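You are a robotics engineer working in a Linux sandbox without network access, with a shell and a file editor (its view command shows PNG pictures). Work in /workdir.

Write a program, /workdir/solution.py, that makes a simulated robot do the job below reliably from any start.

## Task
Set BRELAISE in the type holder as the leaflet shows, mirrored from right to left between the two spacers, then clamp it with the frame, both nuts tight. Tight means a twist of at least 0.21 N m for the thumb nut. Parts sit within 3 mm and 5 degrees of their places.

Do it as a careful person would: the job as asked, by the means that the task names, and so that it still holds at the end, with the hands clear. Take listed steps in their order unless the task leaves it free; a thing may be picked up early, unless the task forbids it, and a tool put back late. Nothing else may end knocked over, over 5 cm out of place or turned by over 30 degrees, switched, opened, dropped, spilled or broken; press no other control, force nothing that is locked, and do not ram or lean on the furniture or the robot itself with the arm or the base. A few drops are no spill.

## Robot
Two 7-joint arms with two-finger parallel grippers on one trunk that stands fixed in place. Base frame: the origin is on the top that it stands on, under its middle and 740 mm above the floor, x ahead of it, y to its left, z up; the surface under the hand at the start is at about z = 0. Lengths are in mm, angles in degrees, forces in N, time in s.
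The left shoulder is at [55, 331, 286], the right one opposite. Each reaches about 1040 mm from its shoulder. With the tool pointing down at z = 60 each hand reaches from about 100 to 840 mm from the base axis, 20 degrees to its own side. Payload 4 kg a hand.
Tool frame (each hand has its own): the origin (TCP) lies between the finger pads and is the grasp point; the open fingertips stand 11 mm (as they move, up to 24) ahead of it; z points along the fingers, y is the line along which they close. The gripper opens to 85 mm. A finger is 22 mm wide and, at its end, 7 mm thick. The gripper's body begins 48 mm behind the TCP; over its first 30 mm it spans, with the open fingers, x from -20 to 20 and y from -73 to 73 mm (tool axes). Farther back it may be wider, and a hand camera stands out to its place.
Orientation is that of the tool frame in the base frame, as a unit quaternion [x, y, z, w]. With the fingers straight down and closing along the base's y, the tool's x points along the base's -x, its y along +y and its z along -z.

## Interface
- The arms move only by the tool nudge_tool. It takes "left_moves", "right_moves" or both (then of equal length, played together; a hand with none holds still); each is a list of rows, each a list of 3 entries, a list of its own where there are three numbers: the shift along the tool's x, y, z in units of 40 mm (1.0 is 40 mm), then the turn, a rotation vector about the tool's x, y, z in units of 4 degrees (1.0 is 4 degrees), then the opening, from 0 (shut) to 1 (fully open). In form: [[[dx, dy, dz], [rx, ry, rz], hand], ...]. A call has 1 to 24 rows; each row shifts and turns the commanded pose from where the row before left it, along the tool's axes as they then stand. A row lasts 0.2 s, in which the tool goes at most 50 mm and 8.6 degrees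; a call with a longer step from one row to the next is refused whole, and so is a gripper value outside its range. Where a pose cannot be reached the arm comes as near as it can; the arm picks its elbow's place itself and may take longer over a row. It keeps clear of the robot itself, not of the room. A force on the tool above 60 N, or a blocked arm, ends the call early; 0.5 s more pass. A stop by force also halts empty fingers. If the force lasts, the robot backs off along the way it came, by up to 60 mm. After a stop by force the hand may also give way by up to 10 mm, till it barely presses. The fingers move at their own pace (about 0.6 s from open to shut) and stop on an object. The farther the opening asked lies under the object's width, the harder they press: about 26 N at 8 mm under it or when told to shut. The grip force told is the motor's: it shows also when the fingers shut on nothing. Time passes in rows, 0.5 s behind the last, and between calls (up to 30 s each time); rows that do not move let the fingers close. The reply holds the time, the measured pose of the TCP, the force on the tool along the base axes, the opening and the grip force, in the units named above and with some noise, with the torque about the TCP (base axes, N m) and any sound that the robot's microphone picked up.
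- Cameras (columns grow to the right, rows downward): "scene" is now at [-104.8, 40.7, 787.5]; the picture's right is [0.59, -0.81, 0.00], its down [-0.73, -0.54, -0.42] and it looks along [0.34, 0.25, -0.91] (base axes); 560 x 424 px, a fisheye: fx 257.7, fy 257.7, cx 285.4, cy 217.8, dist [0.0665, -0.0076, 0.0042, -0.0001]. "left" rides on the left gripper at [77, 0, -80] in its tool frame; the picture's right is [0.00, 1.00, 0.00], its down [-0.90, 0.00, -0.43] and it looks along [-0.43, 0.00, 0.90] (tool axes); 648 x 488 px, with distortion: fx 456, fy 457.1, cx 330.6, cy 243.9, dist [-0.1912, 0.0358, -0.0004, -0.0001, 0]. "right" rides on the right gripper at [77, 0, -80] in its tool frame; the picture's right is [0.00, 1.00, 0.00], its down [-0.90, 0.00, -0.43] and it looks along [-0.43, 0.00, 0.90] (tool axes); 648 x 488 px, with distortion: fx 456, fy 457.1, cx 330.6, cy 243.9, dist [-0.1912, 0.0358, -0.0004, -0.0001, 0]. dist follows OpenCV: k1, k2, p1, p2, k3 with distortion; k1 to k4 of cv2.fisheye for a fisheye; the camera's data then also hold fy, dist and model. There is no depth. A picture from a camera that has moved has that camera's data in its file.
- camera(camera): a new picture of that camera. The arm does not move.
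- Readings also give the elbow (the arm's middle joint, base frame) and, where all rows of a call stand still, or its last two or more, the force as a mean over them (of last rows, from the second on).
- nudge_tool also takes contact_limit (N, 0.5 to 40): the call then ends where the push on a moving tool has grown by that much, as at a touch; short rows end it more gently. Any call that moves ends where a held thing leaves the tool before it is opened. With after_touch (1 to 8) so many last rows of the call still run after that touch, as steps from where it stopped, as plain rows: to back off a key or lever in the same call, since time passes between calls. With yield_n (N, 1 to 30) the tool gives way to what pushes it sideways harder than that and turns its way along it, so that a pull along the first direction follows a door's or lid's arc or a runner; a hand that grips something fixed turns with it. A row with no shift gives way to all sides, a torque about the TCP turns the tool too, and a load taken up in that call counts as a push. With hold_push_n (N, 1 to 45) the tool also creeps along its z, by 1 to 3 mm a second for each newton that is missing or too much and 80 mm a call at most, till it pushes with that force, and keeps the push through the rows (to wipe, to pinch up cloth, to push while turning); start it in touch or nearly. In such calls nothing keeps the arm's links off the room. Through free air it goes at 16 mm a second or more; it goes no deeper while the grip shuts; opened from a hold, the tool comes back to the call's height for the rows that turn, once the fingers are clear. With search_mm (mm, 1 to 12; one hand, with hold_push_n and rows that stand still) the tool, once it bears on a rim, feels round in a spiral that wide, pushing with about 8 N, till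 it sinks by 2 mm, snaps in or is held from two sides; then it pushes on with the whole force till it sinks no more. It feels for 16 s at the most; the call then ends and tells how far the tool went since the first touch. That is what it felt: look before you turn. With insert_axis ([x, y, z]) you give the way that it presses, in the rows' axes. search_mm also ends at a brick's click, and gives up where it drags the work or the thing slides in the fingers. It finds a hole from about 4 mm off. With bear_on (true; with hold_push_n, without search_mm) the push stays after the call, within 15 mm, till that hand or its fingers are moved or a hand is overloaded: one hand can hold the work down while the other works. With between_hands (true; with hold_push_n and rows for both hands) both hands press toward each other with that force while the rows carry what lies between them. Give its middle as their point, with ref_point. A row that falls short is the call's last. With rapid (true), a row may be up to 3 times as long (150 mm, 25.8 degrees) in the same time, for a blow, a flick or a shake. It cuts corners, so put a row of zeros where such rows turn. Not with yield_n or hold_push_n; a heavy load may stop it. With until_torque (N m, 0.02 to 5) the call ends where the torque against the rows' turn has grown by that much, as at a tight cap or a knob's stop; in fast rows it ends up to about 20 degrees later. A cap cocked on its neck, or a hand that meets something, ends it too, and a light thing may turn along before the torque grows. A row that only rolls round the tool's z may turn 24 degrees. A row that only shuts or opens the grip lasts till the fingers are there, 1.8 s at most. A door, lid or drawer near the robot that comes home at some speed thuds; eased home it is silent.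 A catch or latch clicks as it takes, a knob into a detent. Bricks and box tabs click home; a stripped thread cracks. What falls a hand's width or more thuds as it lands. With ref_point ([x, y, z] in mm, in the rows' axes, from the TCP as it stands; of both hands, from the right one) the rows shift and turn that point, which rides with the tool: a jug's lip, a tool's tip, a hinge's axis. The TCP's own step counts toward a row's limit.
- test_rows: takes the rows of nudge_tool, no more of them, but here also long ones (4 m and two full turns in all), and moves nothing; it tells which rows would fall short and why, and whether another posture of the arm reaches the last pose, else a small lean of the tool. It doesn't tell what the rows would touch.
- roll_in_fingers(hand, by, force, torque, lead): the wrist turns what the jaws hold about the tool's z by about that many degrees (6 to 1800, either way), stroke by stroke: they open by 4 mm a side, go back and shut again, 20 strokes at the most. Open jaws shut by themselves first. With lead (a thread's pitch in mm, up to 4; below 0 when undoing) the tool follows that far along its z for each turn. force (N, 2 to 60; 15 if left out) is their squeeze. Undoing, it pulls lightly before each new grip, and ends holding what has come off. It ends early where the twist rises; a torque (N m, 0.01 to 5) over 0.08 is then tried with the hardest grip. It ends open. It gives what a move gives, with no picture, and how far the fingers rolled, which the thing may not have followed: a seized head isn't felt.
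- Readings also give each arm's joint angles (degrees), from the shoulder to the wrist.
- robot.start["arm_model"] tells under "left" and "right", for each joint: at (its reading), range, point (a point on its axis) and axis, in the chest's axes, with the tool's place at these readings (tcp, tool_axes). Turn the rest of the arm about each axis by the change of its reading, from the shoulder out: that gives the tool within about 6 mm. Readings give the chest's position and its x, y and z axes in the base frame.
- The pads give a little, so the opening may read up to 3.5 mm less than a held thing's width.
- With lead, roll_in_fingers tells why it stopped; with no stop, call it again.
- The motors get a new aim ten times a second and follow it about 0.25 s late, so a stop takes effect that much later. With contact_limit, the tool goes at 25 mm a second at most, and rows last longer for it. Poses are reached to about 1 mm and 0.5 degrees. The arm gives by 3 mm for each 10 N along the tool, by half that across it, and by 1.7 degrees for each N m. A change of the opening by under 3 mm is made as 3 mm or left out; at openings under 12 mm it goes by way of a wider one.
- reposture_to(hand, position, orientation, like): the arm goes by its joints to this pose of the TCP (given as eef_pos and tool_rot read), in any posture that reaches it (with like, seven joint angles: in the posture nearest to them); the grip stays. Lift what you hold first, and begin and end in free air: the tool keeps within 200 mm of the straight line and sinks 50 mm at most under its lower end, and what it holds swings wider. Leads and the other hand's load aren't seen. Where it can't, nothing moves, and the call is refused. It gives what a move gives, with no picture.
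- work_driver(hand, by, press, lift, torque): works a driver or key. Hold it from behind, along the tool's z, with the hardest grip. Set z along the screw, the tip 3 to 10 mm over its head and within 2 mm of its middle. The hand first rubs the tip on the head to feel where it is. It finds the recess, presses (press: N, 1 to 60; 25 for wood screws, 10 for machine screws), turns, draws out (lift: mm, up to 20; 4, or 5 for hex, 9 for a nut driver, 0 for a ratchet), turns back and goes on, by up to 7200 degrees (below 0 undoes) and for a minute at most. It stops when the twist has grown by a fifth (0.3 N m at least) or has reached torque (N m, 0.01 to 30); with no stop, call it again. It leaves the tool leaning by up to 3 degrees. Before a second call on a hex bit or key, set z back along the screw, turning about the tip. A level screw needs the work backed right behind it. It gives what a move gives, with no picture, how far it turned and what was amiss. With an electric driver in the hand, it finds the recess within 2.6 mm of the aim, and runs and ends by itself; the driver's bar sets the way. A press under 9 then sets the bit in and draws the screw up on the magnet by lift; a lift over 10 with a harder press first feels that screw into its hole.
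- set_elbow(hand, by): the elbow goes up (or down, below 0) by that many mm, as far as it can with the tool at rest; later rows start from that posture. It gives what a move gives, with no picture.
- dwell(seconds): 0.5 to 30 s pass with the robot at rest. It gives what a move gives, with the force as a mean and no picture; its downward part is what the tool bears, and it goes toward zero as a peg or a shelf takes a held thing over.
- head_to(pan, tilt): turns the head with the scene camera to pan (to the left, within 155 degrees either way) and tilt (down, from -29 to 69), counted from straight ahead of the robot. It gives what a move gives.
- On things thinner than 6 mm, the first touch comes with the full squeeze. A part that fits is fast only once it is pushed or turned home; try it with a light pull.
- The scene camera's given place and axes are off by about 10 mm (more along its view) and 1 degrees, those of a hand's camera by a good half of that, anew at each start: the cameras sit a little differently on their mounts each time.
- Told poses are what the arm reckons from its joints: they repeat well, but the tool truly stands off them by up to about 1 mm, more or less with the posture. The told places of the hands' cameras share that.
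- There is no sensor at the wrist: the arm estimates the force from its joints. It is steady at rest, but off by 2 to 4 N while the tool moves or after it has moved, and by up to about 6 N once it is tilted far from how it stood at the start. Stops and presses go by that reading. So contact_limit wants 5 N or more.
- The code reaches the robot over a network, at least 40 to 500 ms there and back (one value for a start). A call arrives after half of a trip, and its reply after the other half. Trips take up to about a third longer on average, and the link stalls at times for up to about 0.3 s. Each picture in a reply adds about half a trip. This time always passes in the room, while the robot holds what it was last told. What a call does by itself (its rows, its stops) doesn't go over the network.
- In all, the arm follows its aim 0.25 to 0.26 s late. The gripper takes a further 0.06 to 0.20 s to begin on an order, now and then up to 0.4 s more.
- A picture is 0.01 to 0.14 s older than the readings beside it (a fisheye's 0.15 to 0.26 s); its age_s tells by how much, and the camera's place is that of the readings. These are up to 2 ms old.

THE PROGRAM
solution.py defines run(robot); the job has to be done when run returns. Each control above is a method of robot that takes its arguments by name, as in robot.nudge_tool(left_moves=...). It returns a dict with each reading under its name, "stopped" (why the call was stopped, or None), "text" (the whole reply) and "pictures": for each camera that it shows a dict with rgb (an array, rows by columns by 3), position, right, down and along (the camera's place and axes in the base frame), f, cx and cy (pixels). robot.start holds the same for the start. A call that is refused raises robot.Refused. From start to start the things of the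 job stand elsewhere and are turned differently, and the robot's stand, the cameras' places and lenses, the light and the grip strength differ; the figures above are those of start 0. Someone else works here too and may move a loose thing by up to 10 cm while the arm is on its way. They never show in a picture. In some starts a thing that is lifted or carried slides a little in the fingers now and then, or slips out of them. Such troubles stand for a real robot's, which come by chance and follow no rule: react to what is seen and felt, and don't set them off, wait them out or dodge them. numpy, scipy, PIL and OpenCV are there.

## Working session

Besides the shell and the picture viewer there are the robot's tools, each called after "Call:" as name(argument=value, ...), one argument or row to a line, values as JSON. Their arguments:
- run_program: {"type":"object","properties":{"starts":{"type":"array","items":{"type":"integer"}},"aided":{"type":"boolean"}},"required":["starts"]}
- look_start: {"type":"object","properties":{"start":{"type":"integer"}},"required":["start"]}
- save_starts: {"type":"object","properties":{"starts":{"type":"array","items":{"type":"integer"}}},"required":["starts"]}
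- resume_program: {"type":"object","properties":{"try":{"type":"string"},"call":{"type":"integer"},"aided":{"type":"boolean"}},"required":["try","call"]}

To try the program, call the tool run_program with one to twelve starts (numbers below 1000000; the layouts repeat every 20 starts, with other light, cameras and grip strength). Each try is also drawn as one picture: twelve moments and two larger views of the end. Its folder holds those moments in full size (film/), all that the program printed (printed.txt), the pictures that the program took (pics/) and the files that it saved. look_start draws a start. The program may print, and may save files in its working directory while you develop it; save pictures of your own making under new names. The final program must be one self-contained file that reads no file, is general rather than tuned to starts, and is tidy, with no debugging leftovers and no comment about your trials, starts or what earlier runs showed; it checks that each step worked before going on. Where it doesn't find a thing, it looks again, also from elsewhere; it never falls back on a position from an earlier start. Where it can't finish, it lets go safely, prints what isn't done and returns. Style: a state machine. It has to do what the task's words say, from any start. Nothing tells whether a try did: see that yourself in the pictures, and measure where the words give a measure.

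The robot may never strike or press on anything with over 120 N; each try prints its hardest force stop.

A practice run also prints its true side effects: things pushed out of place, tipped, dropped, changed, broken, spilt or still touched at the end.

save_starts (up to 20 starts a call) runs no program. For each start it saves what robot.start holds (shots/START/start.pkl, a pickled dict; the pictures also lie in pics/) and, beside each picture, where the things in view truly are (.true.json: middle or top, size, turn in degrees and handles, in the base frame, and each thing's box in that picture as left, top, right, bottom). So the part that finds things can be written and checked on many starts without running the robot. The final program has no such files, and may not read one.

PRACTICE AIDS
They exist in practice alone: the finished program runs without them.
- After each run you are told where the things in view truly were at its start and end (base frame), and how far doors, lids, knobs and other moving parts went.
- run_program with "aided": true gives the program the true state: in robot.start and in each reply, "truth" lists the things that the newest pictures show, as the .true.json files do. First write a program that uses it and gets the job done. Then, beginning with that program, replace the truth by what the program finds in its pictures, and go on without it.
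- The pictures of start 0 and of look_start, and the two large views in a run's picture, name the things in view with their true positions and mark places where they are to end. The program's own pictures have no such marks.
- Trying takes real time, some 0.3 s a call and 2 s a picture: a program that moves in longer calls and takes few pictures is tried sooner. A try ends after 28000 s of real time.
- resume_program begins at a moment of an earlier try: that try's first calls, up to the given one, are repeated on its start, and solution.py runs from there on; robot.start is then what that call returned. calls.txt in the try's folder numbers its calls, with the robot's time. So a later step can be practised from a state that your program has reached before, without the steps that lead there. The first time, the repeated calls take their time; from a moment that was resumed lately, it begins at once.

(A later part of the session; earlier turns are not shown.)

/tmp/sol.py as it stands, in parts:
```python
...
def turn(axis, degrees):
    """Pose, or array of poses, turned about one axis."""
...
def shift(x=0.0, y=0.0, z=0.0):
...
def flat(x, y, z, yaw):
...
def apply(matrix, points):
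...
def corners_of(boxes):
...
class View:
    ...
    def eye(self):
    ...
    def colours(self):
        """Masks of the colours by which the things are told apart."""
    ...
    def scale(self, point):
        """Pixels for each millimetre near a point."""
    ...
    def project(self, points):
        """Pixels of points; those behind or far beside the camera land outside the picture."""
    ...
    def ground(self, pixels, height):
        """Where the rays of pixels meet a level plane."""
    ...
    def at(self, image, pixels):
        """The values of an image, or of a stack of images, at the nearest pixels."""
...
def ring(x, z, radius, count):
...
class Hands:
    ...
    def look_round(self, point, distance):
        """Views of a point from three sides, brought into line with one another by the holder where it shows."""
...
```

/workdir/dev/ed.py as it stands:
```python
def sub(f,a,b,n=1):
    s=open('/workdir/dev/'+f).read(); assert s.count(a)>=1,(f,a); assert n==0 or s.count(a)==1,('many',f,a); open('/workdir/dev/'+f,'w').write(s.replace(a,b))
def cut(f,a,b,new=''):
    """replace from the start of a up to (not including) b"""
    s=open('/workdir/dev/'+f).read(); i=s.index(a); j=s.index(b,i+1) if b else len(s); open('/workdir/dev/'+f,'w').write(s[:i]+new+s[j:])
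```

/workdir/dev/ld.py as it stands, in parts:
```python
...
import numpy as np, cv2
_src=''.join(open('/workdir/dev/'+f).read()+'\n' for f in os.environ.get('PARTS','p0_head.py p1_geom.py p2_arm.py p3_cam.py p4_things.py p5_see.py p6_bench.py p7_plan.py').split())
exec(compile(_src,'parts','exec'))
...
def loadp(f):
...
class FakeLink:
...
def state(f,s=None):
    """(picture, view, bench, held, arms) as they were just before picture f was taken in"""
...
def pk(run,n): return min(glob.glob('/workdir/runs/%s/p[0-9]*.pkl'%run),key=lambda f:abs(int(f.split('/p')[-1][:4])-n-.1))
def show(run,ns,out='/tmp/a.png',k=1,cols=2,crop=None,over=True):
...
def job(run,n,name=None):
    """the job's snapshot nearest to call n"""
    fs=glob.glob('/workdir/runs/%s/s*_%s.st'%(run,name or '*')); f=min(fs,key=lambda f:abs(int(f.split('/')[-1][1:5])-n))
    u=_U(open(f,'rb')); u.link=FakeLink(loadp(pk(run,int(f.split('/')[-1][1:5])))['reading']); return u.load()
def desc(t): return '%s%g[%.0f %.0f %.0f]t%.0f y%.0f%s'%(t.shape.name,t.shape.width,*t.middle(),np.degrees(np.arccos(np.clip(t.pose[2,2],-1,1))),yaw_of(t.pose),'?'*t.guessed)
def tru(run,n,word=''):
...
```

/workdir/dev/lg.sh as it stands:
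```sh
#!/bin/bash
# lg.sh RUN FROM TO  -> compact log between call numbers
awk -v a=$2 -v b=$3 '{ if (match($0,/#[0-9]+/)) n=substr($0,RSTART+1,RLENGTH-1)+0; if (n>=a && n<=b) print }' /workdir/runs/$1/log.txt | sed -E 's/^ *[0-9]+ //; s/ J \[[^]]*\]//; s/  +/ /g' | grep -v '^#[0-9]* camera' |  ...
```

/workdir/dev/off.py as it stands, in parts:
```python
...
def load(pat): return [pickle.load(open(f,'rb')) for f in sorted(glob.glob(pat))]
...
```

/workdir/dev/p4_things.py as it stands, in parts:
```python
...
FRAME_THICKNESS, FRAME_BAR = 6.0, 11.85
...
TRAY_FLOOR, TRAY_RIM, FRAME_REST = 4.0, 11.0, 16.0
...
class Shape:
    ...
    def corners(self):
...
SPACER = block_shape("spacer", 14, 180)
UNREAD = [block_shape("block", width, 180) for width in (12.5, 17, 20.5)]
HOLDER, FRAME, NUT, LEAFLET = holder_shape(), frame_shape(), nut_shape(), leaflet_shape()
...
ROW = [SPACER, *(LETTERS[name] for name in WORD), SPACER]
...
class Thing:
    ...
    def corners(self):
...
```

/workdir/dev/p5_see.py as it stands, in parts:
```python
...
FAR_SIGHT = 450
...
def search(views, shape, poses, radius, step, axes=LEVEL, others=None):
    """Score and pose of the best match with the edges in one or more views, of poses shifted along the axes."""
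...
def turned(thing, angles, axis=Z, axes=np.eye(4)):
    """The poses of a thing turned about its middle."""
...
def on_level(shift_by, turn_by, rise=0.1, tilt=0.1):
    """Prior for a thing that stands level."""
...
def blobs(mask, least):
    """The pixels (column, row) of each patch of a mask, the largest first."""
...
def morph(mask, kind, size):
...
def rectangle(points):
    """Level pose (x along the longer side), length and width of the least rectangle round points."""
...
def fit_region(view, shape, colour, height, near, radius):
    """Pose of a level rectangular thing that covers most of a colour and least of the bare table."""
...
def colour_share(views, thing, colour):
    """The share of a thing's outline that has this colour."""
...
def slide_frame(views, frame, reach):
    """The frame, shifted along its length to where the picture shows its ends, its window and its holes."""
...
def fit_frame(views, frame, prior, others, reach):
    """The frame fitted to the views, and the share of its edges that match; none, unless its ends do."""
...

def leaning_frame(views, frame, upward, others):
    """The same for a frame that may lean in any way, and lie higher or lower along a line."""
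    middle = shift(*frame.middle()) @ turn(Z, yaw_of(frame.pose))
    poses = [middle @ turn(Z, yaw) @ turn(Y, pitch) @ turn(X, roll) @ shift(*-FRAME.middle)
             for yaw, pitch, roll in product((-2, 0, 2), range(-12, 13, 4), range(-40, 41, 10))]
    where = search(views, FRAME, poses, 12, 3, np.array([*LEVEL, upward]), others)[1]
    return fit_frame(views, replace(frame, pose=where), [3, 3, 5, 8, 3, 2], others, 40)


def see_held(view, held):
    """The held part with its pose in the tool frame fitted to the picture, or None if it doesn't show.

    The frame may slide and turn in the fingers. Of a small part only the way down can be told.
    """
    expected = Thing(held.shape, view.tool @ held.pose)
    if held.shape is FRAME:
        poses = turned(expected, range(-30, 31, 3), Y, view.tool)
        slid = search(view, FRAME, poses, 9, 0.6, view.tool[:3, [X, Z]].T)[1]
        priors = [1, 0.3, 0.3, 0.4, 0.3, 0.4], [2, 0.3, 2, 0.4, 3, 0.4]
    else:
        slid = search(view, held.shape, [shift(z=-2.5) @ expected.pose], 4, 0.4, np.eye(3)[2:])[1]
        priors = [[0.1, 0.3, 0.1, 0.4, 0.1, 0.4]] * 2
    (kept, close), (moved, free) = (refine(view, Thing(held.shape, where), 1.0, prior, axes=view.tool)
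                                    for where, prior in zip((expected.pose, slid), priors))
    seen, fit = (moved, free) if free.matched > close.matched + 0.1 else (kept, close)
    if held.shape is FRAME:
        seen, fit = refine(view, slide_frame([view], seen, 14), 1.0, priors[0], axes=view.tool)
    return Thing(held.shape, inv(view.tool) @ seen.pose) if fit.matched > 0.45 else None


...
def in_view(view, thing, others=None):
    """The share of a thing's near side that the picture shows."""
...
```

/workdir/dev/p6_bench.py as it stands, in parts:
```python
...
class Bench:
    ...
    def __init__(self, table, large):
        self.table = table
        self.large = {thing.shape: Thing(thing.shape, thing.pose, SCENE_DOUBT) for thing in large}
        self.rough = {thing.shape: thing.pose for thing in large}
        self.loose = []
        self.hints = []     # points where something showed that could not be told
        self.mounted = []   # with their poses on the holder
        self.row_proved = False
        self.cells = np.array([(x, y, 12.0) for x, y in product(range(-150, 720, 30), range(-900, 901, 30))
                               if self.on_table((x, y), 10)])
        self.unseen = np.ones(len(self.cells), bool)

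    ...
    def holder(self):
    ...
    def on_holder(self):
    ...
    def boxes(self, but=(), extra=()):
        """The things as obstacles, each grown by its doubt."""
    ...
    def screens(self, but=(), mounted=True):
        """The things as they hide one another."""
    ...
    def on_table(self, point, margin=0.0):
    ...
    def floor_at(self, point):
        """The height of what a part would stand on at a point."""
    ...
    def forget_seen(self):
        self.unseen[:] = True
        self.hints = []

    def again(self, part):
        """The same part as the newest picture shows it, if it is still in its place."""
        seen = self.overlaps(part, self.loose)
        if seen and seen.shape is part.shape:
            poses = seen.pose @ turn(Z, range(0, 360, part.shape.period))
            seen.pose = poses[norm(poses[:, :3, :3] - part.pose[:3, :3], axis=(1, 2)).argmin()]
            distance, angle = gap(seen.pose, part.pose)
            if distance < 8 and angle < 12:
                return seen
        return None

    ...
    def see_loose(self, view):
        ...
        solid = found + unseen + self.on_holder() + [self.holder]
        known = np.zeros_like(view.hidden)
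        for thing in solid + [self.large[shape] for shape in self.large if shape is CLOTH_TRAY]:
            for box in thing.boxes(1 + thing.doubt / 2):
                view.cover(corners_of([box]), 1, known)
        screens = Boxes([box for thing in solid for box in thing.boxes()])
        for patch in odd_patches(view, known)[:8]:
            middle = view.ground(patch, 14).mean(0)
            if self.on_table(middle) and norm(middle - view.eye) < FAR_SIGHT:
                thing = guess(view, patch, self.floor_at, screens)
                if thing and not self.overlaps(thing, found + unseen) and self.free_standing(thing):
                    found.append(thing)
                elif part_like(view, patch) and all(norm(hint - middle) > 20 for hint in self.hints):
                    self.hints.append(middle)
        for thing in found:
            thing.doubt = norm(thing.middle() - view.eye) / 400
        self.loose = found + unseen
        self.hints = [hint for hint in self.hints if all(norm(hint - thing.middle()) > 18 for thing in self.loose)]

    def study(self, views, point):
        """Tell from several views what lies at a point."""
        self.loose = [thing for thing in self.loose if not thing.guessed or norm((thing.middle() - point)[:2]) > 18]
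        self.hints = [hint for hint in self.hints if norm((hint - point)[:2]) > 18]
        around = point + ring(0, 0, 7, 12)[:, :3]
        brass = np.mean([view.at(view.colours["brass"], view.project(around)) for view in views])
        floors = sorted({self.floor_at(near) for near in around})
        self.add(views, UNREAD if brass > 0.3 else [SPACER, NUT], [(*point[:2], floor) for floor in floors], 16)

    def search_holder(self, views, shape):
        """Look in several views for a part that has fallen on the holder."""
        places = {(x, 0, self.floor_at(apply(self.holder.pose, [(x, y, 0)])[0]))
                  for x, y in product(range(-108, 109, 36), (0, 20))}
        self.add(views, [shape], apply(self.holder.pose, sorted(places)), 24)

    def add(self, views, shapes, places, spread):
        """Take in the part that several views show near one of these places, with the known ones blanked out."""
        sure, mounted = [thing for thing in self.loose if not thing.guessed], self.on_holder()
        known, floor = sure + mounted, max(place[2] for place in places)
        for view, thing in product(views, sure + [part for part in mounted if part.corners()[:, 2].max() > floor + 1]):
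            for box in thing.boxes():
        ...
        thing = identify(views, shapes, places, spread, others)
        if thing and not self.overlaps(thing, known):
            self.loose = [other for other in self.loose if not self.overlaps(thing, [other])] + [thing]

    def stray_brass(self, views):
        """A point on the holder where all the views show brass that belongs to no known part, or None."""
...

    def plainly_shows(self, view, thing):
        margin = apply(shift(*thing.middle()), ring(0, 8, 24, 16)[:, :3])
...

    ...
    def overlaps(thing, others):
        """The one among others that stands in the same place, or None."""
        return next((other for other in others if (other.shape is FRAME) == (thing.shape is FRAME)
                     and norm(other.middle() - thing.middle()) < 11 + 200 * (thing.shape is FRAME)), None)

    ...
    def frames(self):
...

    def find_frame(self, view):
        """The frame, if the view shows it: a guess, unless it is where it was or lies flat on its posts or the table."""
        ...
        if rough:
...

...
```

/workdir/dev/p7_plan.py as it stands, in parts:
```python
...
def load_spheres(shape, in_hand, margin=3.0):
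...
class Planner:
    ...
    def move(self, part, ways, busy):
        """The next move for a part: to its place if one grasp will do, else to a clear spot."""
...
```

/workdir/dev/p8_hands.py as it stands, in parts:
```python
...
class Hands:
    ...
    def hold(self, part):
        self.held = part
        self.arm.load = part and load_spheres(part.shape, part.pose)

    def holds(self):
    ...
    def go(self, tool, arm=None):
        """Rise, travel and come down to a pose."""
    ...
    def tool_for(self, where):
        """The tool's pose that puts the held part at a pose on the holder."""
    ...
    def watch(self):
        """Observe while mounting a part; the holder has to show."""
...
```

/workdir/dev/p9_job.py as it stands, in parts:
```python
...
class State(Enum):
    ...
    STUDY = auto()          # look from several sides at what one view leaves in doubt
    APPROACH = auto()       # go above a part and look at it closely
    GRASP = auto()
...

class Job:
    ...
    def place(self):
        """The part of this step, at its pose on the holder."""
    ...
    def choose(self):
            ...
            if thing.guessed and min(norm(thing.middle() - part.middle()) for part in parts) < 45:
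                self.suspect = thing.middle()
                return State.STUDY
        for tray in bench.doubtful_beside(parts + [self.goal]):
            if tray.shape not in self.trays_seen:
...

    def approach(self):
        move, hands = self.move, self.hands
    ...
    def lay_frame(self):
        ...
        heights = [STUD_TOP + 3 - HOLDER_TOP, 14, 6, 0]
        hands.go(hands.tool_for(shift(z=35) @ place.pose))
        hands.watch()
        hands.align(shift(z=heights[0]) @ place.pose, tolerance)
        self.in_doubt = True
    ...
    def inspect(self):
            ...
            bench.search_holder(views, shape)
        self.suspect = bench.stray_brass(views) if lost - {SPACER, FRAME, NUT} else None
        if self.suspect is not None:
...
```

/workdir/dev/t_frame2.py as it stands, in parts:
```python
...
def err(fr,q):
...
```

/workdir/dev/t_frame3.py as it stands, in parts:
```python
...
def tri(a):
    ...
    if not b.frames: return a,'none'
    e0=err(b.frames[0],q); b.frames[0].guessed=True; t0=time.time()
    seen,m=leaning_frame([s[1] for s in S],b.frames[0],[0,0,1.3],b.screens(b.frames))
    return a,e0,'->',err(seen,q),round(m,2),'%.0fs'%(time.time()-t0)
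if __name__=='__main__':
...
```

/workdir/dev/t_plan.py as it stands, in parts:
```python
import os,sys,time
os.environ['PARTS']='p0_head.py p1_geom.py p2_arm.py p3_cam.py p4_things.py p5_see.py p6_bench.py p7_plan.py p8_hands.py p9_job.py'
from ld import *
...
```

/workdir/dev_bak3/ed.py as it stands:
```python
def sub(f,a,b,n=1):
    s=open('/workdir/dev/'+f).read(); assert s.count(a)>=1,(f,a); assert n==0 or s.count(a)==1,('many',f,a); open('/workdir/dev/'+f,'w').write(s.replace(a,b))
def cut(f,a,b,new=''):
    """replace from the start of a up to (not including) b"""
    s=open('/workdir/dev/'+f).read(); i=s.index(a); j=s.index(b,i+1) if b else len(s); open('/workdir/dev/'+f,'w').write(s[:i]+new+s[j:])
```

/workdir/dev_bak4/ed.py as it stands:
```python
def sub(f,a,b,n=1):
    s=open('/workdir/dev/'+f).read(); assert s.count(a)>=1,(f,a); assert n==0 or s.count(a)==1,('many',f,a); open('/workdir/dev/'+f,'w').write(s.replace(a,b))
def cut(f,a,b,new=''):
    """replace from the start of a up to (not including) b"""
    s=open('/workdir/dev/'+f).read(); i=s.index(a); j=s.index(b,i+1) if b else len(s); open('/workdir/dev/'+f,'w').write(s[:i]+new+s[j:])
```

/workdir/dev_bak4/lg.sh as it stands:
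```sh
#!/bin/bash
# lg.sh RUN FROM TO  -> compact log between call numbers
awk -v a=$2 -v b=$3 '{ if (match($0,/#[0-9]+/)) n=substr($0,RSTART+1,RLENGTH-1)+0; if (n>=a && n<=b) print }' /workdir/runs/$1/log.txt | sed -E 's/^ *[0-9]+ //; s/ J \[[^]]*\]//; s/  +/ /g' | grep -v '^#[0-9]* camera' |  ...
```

View /tmp/a.png

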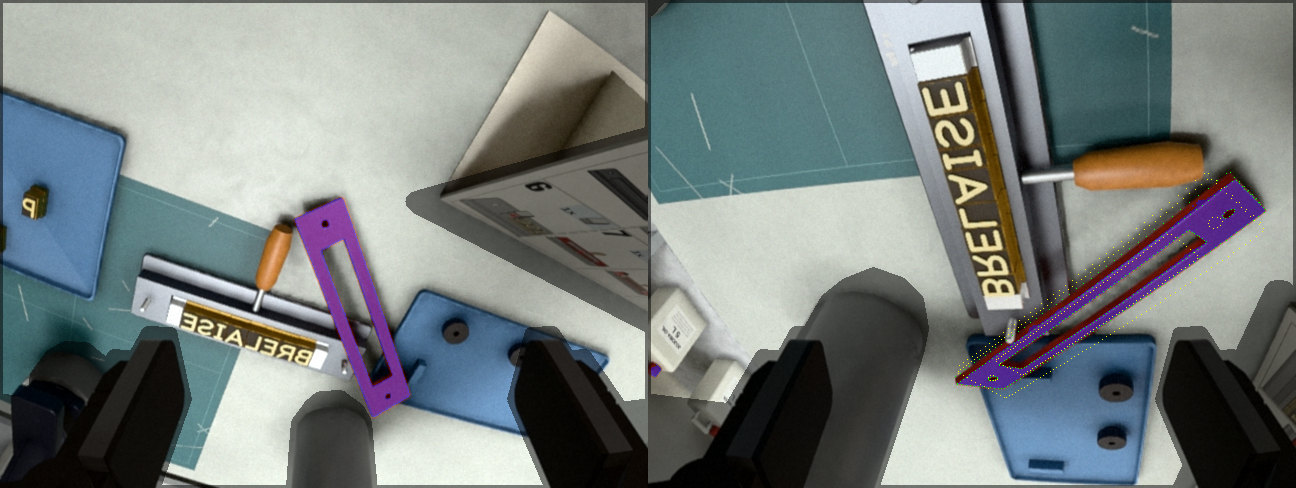

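```bash
cd /workdir/dev; python - <<'E'
from ed import *
cut('p6_bench.py','''    def find_frame(self, view):''','','''    def red_pixels(self, view):
        patches = blobs(morph(view.colours["red"], cv2.MORPH_OPEN, 3), 150 * (view.focal[0] / view.eye[2]) ** 2)
        patches = [patch for patch in patches if self.on_table(view.ground(patch, 20).mean(0))]
        return np.vstack(patches)[::5] if patches else []

    def find_frame(self, view):
        """The frame, if the view shows it: a guess, unless it is where it was or lies flat on its posts or the table."""
        red, others = self.red_pixels(view), self.screens(self.frames)
        if not len(red) or len(self.mounted) > len(ROW):
            return []
        for frame in self.frames:
            cover = view.cover(frame.corners(), 3 * view.scale(frame.middle()))
            if not frame.guessed and view.at(cover, red).mean() > 0.9:
                seen, matched = fit_frame([view], frame, on_level(1.5, 0.7, 0.05, 0.03), others, 6)
                return [seen if matched > 0.55 else frame]
        middle = np.median(view.ground(red, 20), 0)
        bottom = FRAME_REST if self.floor_at(middle) == TRAY_FLOOR else 0
        rough = fit_region(view, FRAME, "red", bottom + FRAME_THICKNESS, middle, 110)[1]
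        if not rough or norm(middle - view.eye) > FAR_SIGHT:
            return []
        rough.pose = search(view, FRAME, shift(z=bottom) @ turned(rough, np.arange(-2, 2.1, 0.5)), 8, 1.3)[1]
        frame, matched = fit_frame([view], rough, on_level(3, 2, 0.05, 0.03), others, 70)
        return [frame] if matched > 0.72 and in_view(view, frame) > 0.55 else rough_frame(view, red)

    def study_frame(self, views):
        """Measure from several views how the frame lies."""
        if all(frame.guessed for frame in self.frames):
            self.loose = [thing for thing in self.loose if thing.shape is not FRAME]
            options = [leaning_frame(views, rough, self.screens())
                       for view in views for rough in rough_frame(view, self.red_pixels(view))]
            frame, matched = max(options, key=itemgetter(1), default=(None, 0))
            self.loose += [frame] if matched > 0.5 else []


''')
cut('p5_see.py','def leaning_frame','def see_held','''def rough_frame(view, red):
    """A guess at the frame from its red pixels, if they form a long strip."""
    where, length, width = rectangle(view.ground(red, 22)) if len(red) else (None, 0, 0)
    if length < 110 or width > 90:
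        return []
    return [slide_frame([view], Thing(FRAME, shift(z=19) @ where, guessed=True), max(126 - length / 2, 4))]


def leaning_frame(views, rough, others):
    """The frame fitted to several views, however it leans, and the share of its edges that match."""
    poses = [rough.pose @ turn(Z, yaw) @ turn(Y, pitch) @ turn(X, roll)
             for yaw, pitch, roll in product((-4, -2, 0, 2, 4), range(-12, 13, 4), range(-40, 41, 10))]
    where = search(views, FRAME, poses, 12, 4, np.diag([1, 1, 1.5]), others)[1]
    where = search(views, FRAME, [where @ turn(X, roll) for roll in range(-12, 13, 4)], 6, 1.5, np.eye(3), others)[1]
    return fit_frame(views, Thing(FRAME, where), [3, 3, 5, 8, 3, 2], others, 40)


''')
sub('p6_bench.py','''        if seen and seen.shape is part.shape:
            poses''','''        if seen and seen.shape is part.shape and not (seen.guessed and seen.shape is FRAME):
            poses''')
sub('p6_bench.py','< 11 + 200 * (thing.shape is FRAME)), None)','< (np.inf if thing.shape is FRAME else 11)), None)')
sub('p9_job.py','''                self.suspect = thing.middle()
                return State.STUDY
''','''                self.suspect = thing.middle()
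                return State.STUDY_FRAME if thing.shape is FRAME else State.STUDY
''')
sub('p9_job.py','''    APPROACH = auto() ''','''    STUDY_FRAME = auto()    # the same for a frame that doesn't lie flat
    APPROACH = auto() ''')
sub('p9_job.py','''    def approach(self):''','''    def study_frame(self):
        self.bench.study_frame(self.hands.look_round(self.suspect, 280))
        return State.CHOOSE

    def approach(self):''')
sub('t_frame3.py','''    e0=err(b.frames[0],q); b.frames[0].guessed=True; t0=time.time()
    seen,m=leaning_frame([s[1] for s in S],b.frames[0],[0,0,1.3],b.screens(b.frames))
    return a,e0,'->',err(seen,q),round(m,2),'%.0fs'%(time.time()-t0)''','''    e0=err(b.frames[0],q); b.frames[0].guessed=True; t0=time.time()
    b.study_frame([s[1] for s in S])
    return a,e0,'->',[err(f,q) for f in b.frames],'%.0fs'%(time.time()-t0)''')
E
python t_frame3.py
```

```text
('41', (349, 352, 354)) ? d[3 -3 0] t0/18 y1 -> [' d[1 -1 -1] t18/18 y-0'] 22s
('41', (345, 349, 356)) ? d[0 -1 0] t0/18 y-0 -> [' d[-0 -1 -1] t18/18 y-0'] 19s
('41', (356, 358, 362)) ? d[-0 -0 0] t0/18 y-0 -> [' d[-1 -1 -1] t18/18 y-0'] 17s
('41', (362, 364, 366)) ? d[1 -1 0] t0/18 y0 -> [' d[-0 -1 -1] t18/18 y-0'] 15s
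('41', (412, 410, 407)) ? d[1 0 1] t0/18 y0 -> [' d[-1 -1 -1] t18/18 y0'] 15s
('42', (382, 384, 387)) ? d[-2 -3 1] t0/25 y5 -> [' d[-0 -0 -1] t25/25 y1'] 19s
('42', (384, 387, 391)) ? d[-34 -29 1] t0/25 y-1 -> [' d[-0 -1 -1] t25/25 y0'] 17s
('42', (420, 422, 425)) ? d[8 -10 -8] t0/3 y1 -> [' d[-0 -0 -0] t3/3 y1'] 16s
('42', (405, 409)) ? d[-1 1 10] t0/4 y1 -> [' d[-0 0 -1] t4/4 y0'] 8s
('47', (470, 473, 476)) ? d[0 8 5] t0/35 y0 -> [' d[0 -2 -1] t36/35 y-0'] 18s
('47', (476, 478, 482)) ? d[-0 -3 5] t0/35 y-0 -> [' d[-0 -2 -1] t36/35 y-0'] 18s
('47', (491, 493, 495)) ? d[2 -7 5] t0/35 y-0 -> [' d[1 -2 -1] t36/35 y-0'] 16s
```

```bash
cd /workdir/dev; python - <<'E'
from ed import *
sub('p8_hands.py','''        self.held = part
        self.arm.load = part and load_spheres(part.shape, part.pose)
''','''        """Take note of what the fingers hold; it needs room to tip in them."""
        self.held = part
        self.arm.load = part and np.vstack([load_spheres(part.shape, turn(Y, tip) @ part.pose) for tip in (-12, 0, 12)])
''')
sub('p9_job.py','''        hands.go(hands.tool_for(shift(z=35) @ place.pose))
        hands.watch()
''','''        hands.go(hands.tool_for(shift(z=62) @ place.pose))
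        hands.watch()
        hands.arm.move(hands.tool_for(shift(z=35) @ place.pose), step=10)
        hands.watch()
''')
E
./lg.sh 021_start50 235 300 150 | grep -v -E "^#|== CHOOSE|mounted [a-zA-Z]* \[" | head -70; python - <<'E'
from t_plan import *
show('021_start50',[250,254,258,262],over=True)
print(tru('021_start50',258,'letter s'))
E
```

```text
== SET_BLOCK step 7 @235
!! INJECT drop
!! Trouble the right hand was stopped: injected drop
== RECOVER step 7 @237
 holder [ 231.88 -159.26] -90.58 d [-0.25 0.28 0.02] loose EsTP(s)? h3
== INSPECT step 7 @240
 holder [ 232.12 -159.76] -90.68 d [ 0.49 0.25 -0.11] loose Psb?ET(s)? h4
 holder [ 231.8 -158.76] -90.62 d [-0.99 -0.33 0.07] loose Psb?ET(s)? h5
 holder [ 231.78 -159.85] -90.60 d [ 1.08 -0.01 0.02] loose PEsb?T(s)? h5
== STUDY step 7 @248
 holder [ 231.58 -159.03] -90.70 d [-0.82 -0.21 -0.11] loose EPTs(s)? h5
 holder [ 231.85 -159.31] -90.62 d [0.28 0.28 0.09] loose EPTs(s)? h6
 holder [ 231.8 -159.42] -90.54 d [ 0.11 -0.05 0.08] loose EPTs(b)?(s)? h6
 identify 1 [231. -22. 0.] -> None TRUE [('letter s', [243.0, -41.0, 38.0], 0)] 3s
== STUDY step 7 @256
 holder [ 231.56 -159.33] -90.66 d [-0.09 -0.24 -0.13] loose EPsT(s)? h5
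 holder [ 232.03 -158.21] -90.57 d [-1.12 0.45 0.1 ] loose PEsT(s)? h5
 holder [ 231.79 -159.49] -90.54 d [ 1.28 -0.23 0.03] loose EPsT(b)?(s)? h6
 identify 2 [249. -14. 2.] -> None TRUE [] 20s
== SEARCH step 7 @263
== STUDY step 7 @263
 holder [ 231.11 -159.79] -90.66 d [ 0.31 -0.68 -0.12] loose PTEs(b)?(s)? h6
 holder [ 231.87 -159.25] -90.54 d [-0.55 0.76 0.12] loose PTEs(s)? h6
 holder [ 231.94 -159.24] -90.61 d [-0.02 0.07 -0.07] loose PTEs(s)? h8
 identify 1 [294. -89. 0.] -> None TRUE [] 1s
== SEARCH step 7 @270
== STUDY step 7 @270
 holder [ 231.35 -158.86] -90.70 d [-0.37 -0.6 -0.09] loose PETs(s)? h7
 holder [ 231.21 -158.95] -90.77 d [ 0.09 -0.14 -0.07] loose sPET(s)? h7
 holder [ 231.71 -159.58] -90.54 d [0.63 0.51 0.22] loose PEsT(s)? h7
 identify 1 [252. -27. 0.] -> None TRUE [('letter s', [243.0, -41.0, 38.0], 0)] 1s
== SEARCH step 7 @276
== SEARCH step 7 @276
== SEARCH step 7 @276
== STUDY step 7 @276
 holder [ 231.52 -159.4 ] -90.68 d [-0.18 -0.2 -0.14] loose EPT(b)?s(s)? h6
 holder [ 231.79 -159.47] -90.59 d [0.06 0.27 0.09] loose EPT(b)?s(s)? h8
 holder [ 231.8 -159.46] -90.52 d [-0.01 0.01 0.07] loose (b)?EPT(b)?s(s)? h8
 identify 1 [ 300. -108. 0.] -> None TRUE [] 55s
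== STUDY step 7 @283
 holder [ 231.96 -159.69] -90.54 d [ 0.23 0.16 -0.02] loose PE(b)?Ts(s)? h7
 holder [ 231.65 -159.29] -90.66 d [-0.39 -0.31 -0.12] loose EPTs(s)? h7
 holder [ 231.41 -158.98] -90.74 d [-0.31 -0.24 -0.09] loose PTsE(s)? h7
 identify 1 [253. -22. 0.] -> None TRUE [('letter s', [243.0, -41.0, 38.0], 0)] 4s
== SEARCH step 7 @289
== STUDY step 7 @289
 holder [ 231.9 -159.62] -90.56 d [0.64 0.5 0.18] loose PETs(s)? h9
 holder [ 231.39 -158.28] -90.60 d [-1.34 -0.52 -0.04] loose PETs(s)? h10
 holder [ 231.44 -159.01] -90.78 d [ 0.73 0.06 -0.18] loose TPEs(s)? h10
 identify 1 [299. -26. 0.] -> None TRUE [] 3s
== SEARCH step 7 @296
== STUDY step 7 @296
 holder [ 231.66 -159.21] -90.67 d [0.2 0.22 0.12] loose PETs(s)? h9
[('letter s ', [243.0, -41.0, 38.0], 0)]
```

View /tmp/a.png

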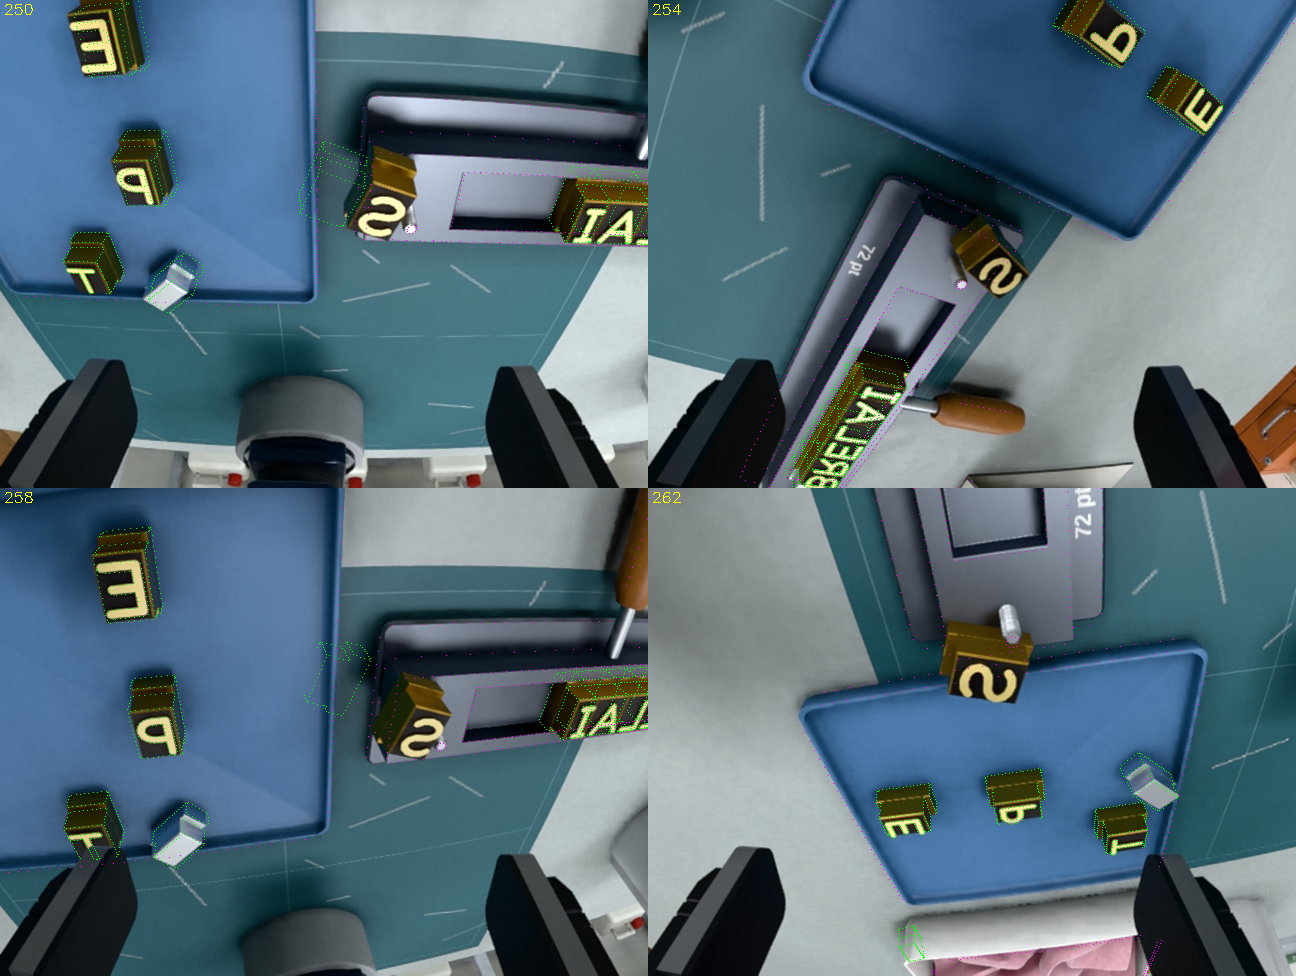

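```bash
cd /workdir/dev; python - <<'E'
from ed import *
cut('p6_bench.py','''    def study(self, views, point):''','''    def search_holder''','''    def study(self, views, point):
        """Tell from several views what lies at a point; brass close by may be what was seen, at another height."""
        self.loose = [thing for thing in self.loose if not thing.guessed or norm((thing.middle() - point)[:2]) > 18]
        self.hints = [hint for hint in self.hints if norm((hint - point)[:2]) > 18]
        near = [(*xy, self.floor_at((*xy, 0)) + rise) for rise in (11, 20)
                for xy in point[:2] + list(product(range(-40, 41, 4), repeat=2))]
        brass = self.stray_brass(views, np.array(near))
        middle = point if brass is None else brass
        around = middle + ring(0, 0, 7, 12)[:, :3]
        brassy = np.mean([view.at(view.colours["brass"], view.project(around)) for view in views]) > 0.3
        places = [(*middle[:2], floor) for floor in sorted({self.floor_at(spot) for spot in around})]
        if not self.add(views, UNREAD if brassy else [SPACER, NUT], places, 16):
            self.barren.append(point)

''')
sub('p6_bench.py','''        if thing and not self.overlaps(thing, known):
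            self.loose = [other for other in self.loose if not self.overlaps(thing, [other])] + [thing]
''','''        if not thing or self.overlaps(thing, known):
            return False
        self.loose = [other for other in self.loose if not self.overlaps(thing, [other])] + [thing]
        return True
''')
cut('p6_bench.py','''    def stray_brass(self, views):''','''    def plainly_shows''','''    def stray_brass(self, views, points):
        """The one of these points where all the views show brass that belongs to no known part, or None."""
        parts = self.on_holder() + [part for part in self.loose if not part.guessed]
        bodies = [part.corners() for part in parts] + [corners_of(self.holder.boxes(2)[3:4])]
        densities = []
        for view in views:
            scale, known = view.scale(points.mean(0)), np.zeros_like(view.hidden)
            for body in bodies:
                view.cover(body, 2 * scale, known)
            brass = np.float32(view.colours["brass"] & (known == 0))
            densities.append(view.at(cv2.GaussianBlur(brass, (0, 0), 8 * scale), view.project(points)))
        density = np.mean(densities, 0) + np.min(densities, 0)
        return points[density.argmax()] if density.max() > 0.55 else None

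''')
sub('p6_bench.py','''    def search_holder(self, views, shape):
        """Look in several views for a part that has fallen on the holder."""
''','''    def brass_on_holder(self, views):
        return self.stray_brass(views, apply(self.holder.pose, list(product(range(-124, 125, 4), range(-24, 25, 4), [28, 37]))))

    def search_holder(self, views, shape):
        """Look in several views for a part that has fallen on the holder."""
''')
sub('p9_job.py','bench.stray_brass(views)','bench.brass_on_holder(views)')
sub('p6_bench.py','''        self.mounted = []   #''','''        self.barren = []    # points that were studied in vain
        self.mounted = []   #''')
sub('p6_bench.py','''        self.unseen[:] = True
        self.hints = []
''','''        self.unseen[:] = True
        self.hints, self.barren = [], []
''')
sub('p6_bench.py','''            if self.on_table(middle) and norm(middle - view.eye) < FAR_SIGHT:
                thing = guess''','''            studied = sum(norm((point - middle)[:2]) < 20 for point in self.barren)
            if self.on_table(middle) and norm(middle - view.eye) < FAR_SIGHT and studied < 2:
                thing = guess''')
sub('ld.py',"u.link=FakeLink(loadp(pk(run,int(f.split('/')[-1][1:5])))['reading']); return u.load()","u.link=FakeLink(loadp(pk(run,int(f.split('/')[-1][1:5])))['reading']); j=u.load(); j.bench.__dict__.setdefault('barren',[]); return j")
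E
cat t_id.py t_odd.py
```

```text
from t_odd import *
import ld,time,sys
from multiprocessing import Pool
_idf=ld.identify
def one(a):
    run,ns=a; j=job(run,ns[0]-2,'study'); pt=j.suspect
    S=[state(pk(run,n)) for n in ns]; vs=[s[1] for s in S]; b=S[-1][2]; b.hints=[]; b.see_holder(vs[-1])
    b.loose=[t for t in b.loose if not(t.shape.name in LETTERS and t.pose[2,3]<15 and abs((inv(b.holder.pose)@t.pose)[1,3])<25 and abs((inv(b.holder.pose)@t.pose)[0,3])<120)]
    rec=[]
    def idf(*a):
        t=time.time(); r=_idf(*a); rec.extend([r,time.time()-t]); return None
    ld.identify=idf; b.study(vs,pt); r=rec[0]
    T=[q for s in S for q in s[0]['truth'] if any(w in q['name'] for w in('block','spacer','nut')) and norm((pt-q['centre'])[:2])<22 and all(norm(m.middle()-q['centre'])>4 for m in b.on_holder()+[t for t in b.loose if not t.guessed])][:1]
    good=bool(T) and bool(r) and norm(r.middle()-T[0]['centre'])<2.8 and (abs(np.degrees(np.arccos(r.pose[2,2].clip(-1,1)))-T[0]['tilt'])<7)
    return run[2:],ns[0],T and (T[0]['name'][5:9],T[0]['centre'],T[0]['tilt']),r and desc(r),good or (not T and not r),round(rec[1])
if __name__=='__main__':
    cv2.setNumThreads(1)
    R=Pool(2).map(one,list(triples(sys.argv[1],'STUDY')),1); pickle.dump(R,open('/tmp/id.pkl','wb'))
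    print(len(R),'good',sum(r[4] for r in R),'time',sum(r[5] for r in R))
    for r in R:
        if not r[4]: print(r)
from ld import *
import re
def triples(tag,what):
  for d in sorted(glob.glob('../runs/%s_start*'%tag)):
    L=open(d+'/log.txt').read()
    for m in re.finditer(r'== %s step \d+ @(\d+)(.*?)(?===)'%what,L,re.S):
        ns=[int(x) for x in re.findall(r'#(\d+) camera',m.group(2))]
        if 'calib' in m.group(2) or len(ns)<3: continue
        yield d.split('/')[-1],ns[:3]
def views(run,ns):
    S=[state(pk(run,n)) for n in ns]; H=[]
    for p,v,b,h,A in S: b.see_holder(v); H.append(b.holder.pose)
    b=S[-1][2]
    for s,h in zip(S,H): s[1].camera=b.holder.pose@inv(h)@s[1].camera
    return S,b,[s[1] for s in S]
if __name__=='__main__':
  out=[]
  for run,ns in triples('017','INSPECT'):
    S,b,vs=views(run,ns); pt,d=b.odd_spot(vs)
    T=[(q,apply(inv(b.holder.pose),[q['centre']])[0]) for s in S for q in s[0]['truth'] if any(w in q['name'] for w in('block','spacer','nut','frame'))]
    T=[(q,c) for q,c in T if abs(c[0])<125 and abs(c[1])<30 and all(norm(m.middle()-q['centre'])>2.5 for m in b.on_holder())]
    out.append((d,'%s@%d %.3f%s'%(run[9:],ns[0],d,' %s t%d miss %.0f'%(T[0][0]['name'][5:9],T[0][0]['tilt'],norm((pt-T[0][0]['centre'])[:2])) if T else '')))
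  print(' | '.join(o for _,o in sorted(out)))
```

```bash
cd /workdir/dev; python - <<'E'
from ed import *
sub('t_id.py',"norm((pt-q['centre'])[:2])<22 and","(norm((pt-q['centre'])[:2])<22 or r and norm(r.middle()-q['centre'])<4) and")
E
time timeout 570 python t_id.py 021 | cut -c1-150
```

```text
178 good 171 time 638
('1_start42', 75, ('r b ', [192.0, -122.0, 31.0], 98), 'block12.5[191 -122 35]t98 y-8', False, 12)
('1_start44', 371, (' nut', [263.0, -427.0, 12.0], 0), None, False, 22)
('1_start44', 439, (' nut', [263.0, -427.0, 12.0], 0), None, False, 16)
('1_start44', 454, (' nut', [263.0, -427.0, 12.0], 0), None, False, 15)
('1_start44', 466, (' nut', [263.0, -427.0, 12.0], 0), None, False, 15)
('1_start44', 477, (' nut', [263.0, -427.0, 12.0], 0), None, False, 12)
('1_start44', 488, (' nut', [263.0, -427.0, 12.0], 0), None, False, 12)
real	5m58.441s
user	9m56.349s
sys	0m10.531s
```

```bash
cd /workdir/dev; grep -E "identify|== STUDY" ../runs/021_start44/log.txt | sed -E 's/^ *[0-9]+ +//' | tail -24 | cut -c1-150;  python - <<'E'
from t_plan import *
show('021_start44',[371,373,375,439],over=True)
E
```

```text
identify 1 [423.  41.   0.] -> block17 [422 40 8] tilt 90 TRUE [('letter l', [422.0, 39.0, 8.0], 90)] 4s
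== STUDY step 9 @291
identify 1 [180. 264.   0.] -> None TRUE [] 34s
== STUDY step 11 @359
identify 1 [ 263. -348.    4.] -> nut0 [263 -347 12] tilt 0 TRUE [('thumb nu', [263.0, -347.0, 12.0], 0)] 4s
== STUDY step 11 @369
identify 1 [ 264. -425.    4.] -> None TRUE [('thumb nu', [263.0, -427.0, 12.0], 0)] 56s
== STUDY step 11 @378
identify 1 [355. 325.   0.] -> None TRUE [] 2s
== STUDY step 12 @437
identify 1 [ 263. -427.    4.] -> None TRUE [('thumb nu', [263.0, -427.0, 12.0], 0)] 19s
== STUDY step 12 @451
identify 1 [ 264. -427.    4.] -> None TRUE [('thumb nu', [263.0, -427.0, 12.0], 0)] 12s
== STUDY step 12 @464
identify 1 [ 264. -426.    4.] -> None TRUE [('thumb nu', [263.0, -427.0, 12.0], 0)] 13s
== STUDY step 12 @475
identify 1 [ 265. -427.    4.] -> None TRUE [('thumb nu', [263.0, -427.0, 12.0], 0)] 14s
== STUDY step 12 @485
identify 1 [ 264. -426.    4.] -> None TRUE [('thumb nu', [263.0, -427.0, 12.0], 0)] 12s
== STUDY step 12 @498
identify 1 [ 264. -427.    4.] -> nut0 [263 -427 12] tilt 0 TRUE [('thumb nu', [263.0, -427.0, 12.0], 0)] 1s
identify 12 [ 183. -129.   35.] -> None TRUE [('letter l', [182.0, -137.0, 28.0], 0)] 3s
== STUDY step 12 @542
identify 1 [259. -72.   0.] -> nut0 [259 -72 8] tilt 0 TRUE [('thumb nu', [259.0, -73.0, 8.0], 0)] 1s
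```

View /tmp/a.png

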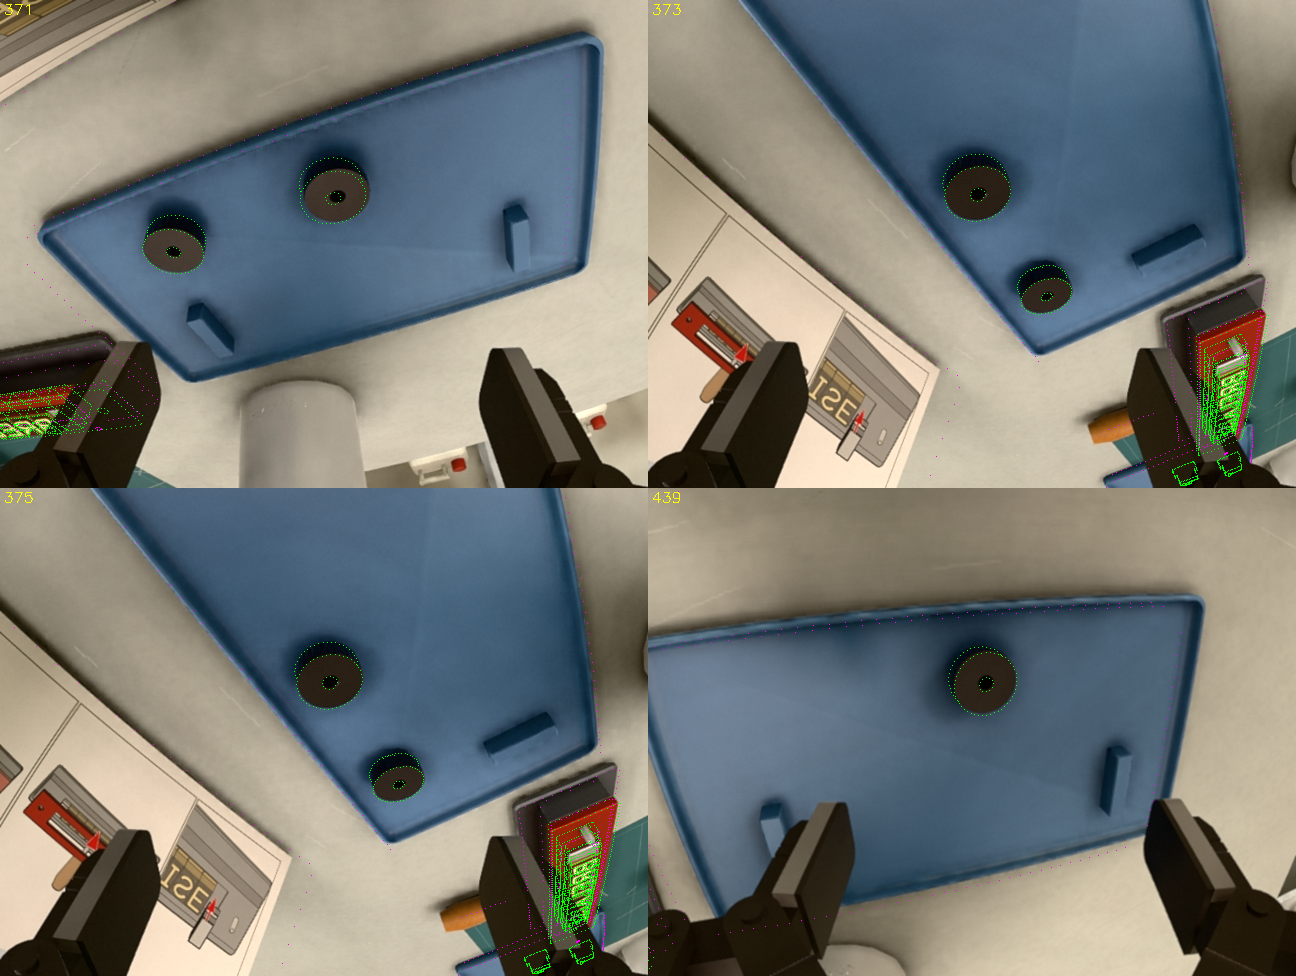

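```bash
cd /workdir/dev; python - <<'E'
from t_odd import *
for ns in ((371,373,375),(439,441,444)):
    S=[state(pk('021_start44',n)) for n in ns]; vs=[s[1] for s in S]
    t=Thing(NUT,flat(263,-427,4,0))
    print([round(colour_share([v],t,'black'),2) for v in vs],[round(colour_share([v],t,'brass'),2) for v in vs],vs[0].white,[v.eye for v in vs])
    for v in vs:
        c=v.cover(t.corners())>0; hsv=cv2.cvtColor(v.balanced,cv2.COLOR_RGB2HSV)[c]; print('  ',np.percentile(hsv,[25,50,75],axis=0).T.round(2).tolist())
# colour stats over many nuts and spacers
from multiprocessing import Pool
def one(f):
    try: p,v,b,h,A=state(f)
    except Exception: return []
    out=[]
    for q in p['truth'] or []:
        k='nut' if 'nut' in q['name'] else 'spacer' if 'spacer' in q['name'] else 'block' if 'block' in q['name'] else None
        if not k or q['centre'][2]>20: continue
        c=np.array(q['centre']); 
        if norm(c-v.eye)>300: continue
        m=v.cover(c+np.array(list(product((-6,6),repeat=3))))>0
        if m.sum()<50 or v.hidden[m].any(): continue
        hsv=cv2.cvtColor(v.balanced,cv2.COLOR_RGB2HSV)[m]; chroma=hsv[:,1]*hsv[:,2]
        out.append((k,f[8:19],np.median(hsv[:,1]),np.median(hsv[:,2]),np.median(chroma),v.colours['brass'][m].mean(),v.colours['black'][m].mean(),((chroma<0.13)&(hsv[:,2]<.65)).mean(),(v.colours['brass'][m]&(chroma>.11)).mean()))
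    return out
cv2.setNumThreads(1)
fs=[f for f in sorted(glob.glob('../runs/02[01]_*/p0*.pkl')+glob.glob('../runs/01[678]_*/p0*.pkl')) if 'scene' not in f][::7]
R=sum(Pool(2).map(one,fs,8),[])
for k in ('nut','spacer','block'):
    a=np.array([r[2:] for r in R if r[0]==k]); print(k,len(a)); print(np.percentile(a,[0.5,2,10,50,90,98,99.5],axis=0).T.round(2))
E
```

```text
[np.float64(0.74), np.float64(0.1), np.float64(0.1)] [np.float64(0.01), np.float64(0.63), np.float64(0.63)] [210. 200. 179.] [array([ 380.16, -446.48,  173.73]), array([ 231.4 , -536.9 ,  175.89]), array([ 231.4 , -536.9 ,  175.89])]
   [[18.81, 21.08, 215.29], [0.21, 0.22, 0.33], [0.22, 0.3, 0.31]]
   [[27.72, 29.47, 213.17], [0.4, 0.42, 0.45], [0.17, 0.2, 0.2]]
   [[27.72, 29.47, 213.17], [0.4, 0.42, 0.45], [0.17, 0.2, 0.2]]
[np.float64(0.13), np.float64(0.11), np.float64(0.41)] [np.float64(0.68), np.float64(0.69), np.float64(0.34)] [204. 191. 166.] [array([ 328.66, -369.85,  193.51]), array([ 169.84, -426.66,  190.06]), array([ 295.71, -538.83,  175.19])]
   [[29.12, 30.23, 31.91], [0.35, 0.36, 0.38], [0.2, 0.21, 0.22]]
   [[29.88, 31.28, 33.05], [0.37, 0.4, 0.42], [0.18, 0.2, 0.21]]
   [[22.56, 24.1, 214.8], [0.29, 0.31, 0.37], [0.2, 0.25, 0.26]]
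nut 123
[[0.04 0.04 0.04 0.11 0.31 0.45 0.56]
 [0.07 0.08 0.14 0.26 0.51 0.62 0.66]
 [0.01 0.01 0.02 0.03 0.06 0.08 0.08]
 [0.   0.   0.   0.   0.09 0.74 0.79]
 [0.01 0.03 0.37 0.85 0.92 0.95 0.95]
 [0.36 0.7  1.   1.   1.   1.   1.  ]
 [0.   0.   0.   0.   0.   0.   0.  ]]
spacer 122
[[0.01 0.02 0.03 0.05 0.35 0.57 0.63]
 [0.45 0.51 0.64 0.86 1.32 1.42 1.46]
 [0.01 0.02 0.03 0.05 0.26 0.34 0.37]
 [0.   0.   0.   0.   0.   0.   0.  ]
 [0.   0.   0.   0.01 0.21 0.42 0.77]
 [0.   0.   0.   0.   0.12 0.41 0.77]
 [0.   0.   0.   0.   0.   0.   0.  ]]
block 569
[[0.23 0.28 0.38 0.69 0.9  0.94 0.95]
 [0.13 0.17 0.23 0.36 0.75 1.19 1.4 ]
 [0.07 0.09 0.16 0.27 0.61 0.83 0.87]
 [0.36 0.44 0.69 0.99 1.   1.   1.  ]
 [0.   0.   0.   0.   0.12 0.31 0.48]
 [0.   0.   0.   0.12 0.38 0.62 0.74]
 [0.25 0.35 0.52 0.89 1.   1.   1.  ]]
```

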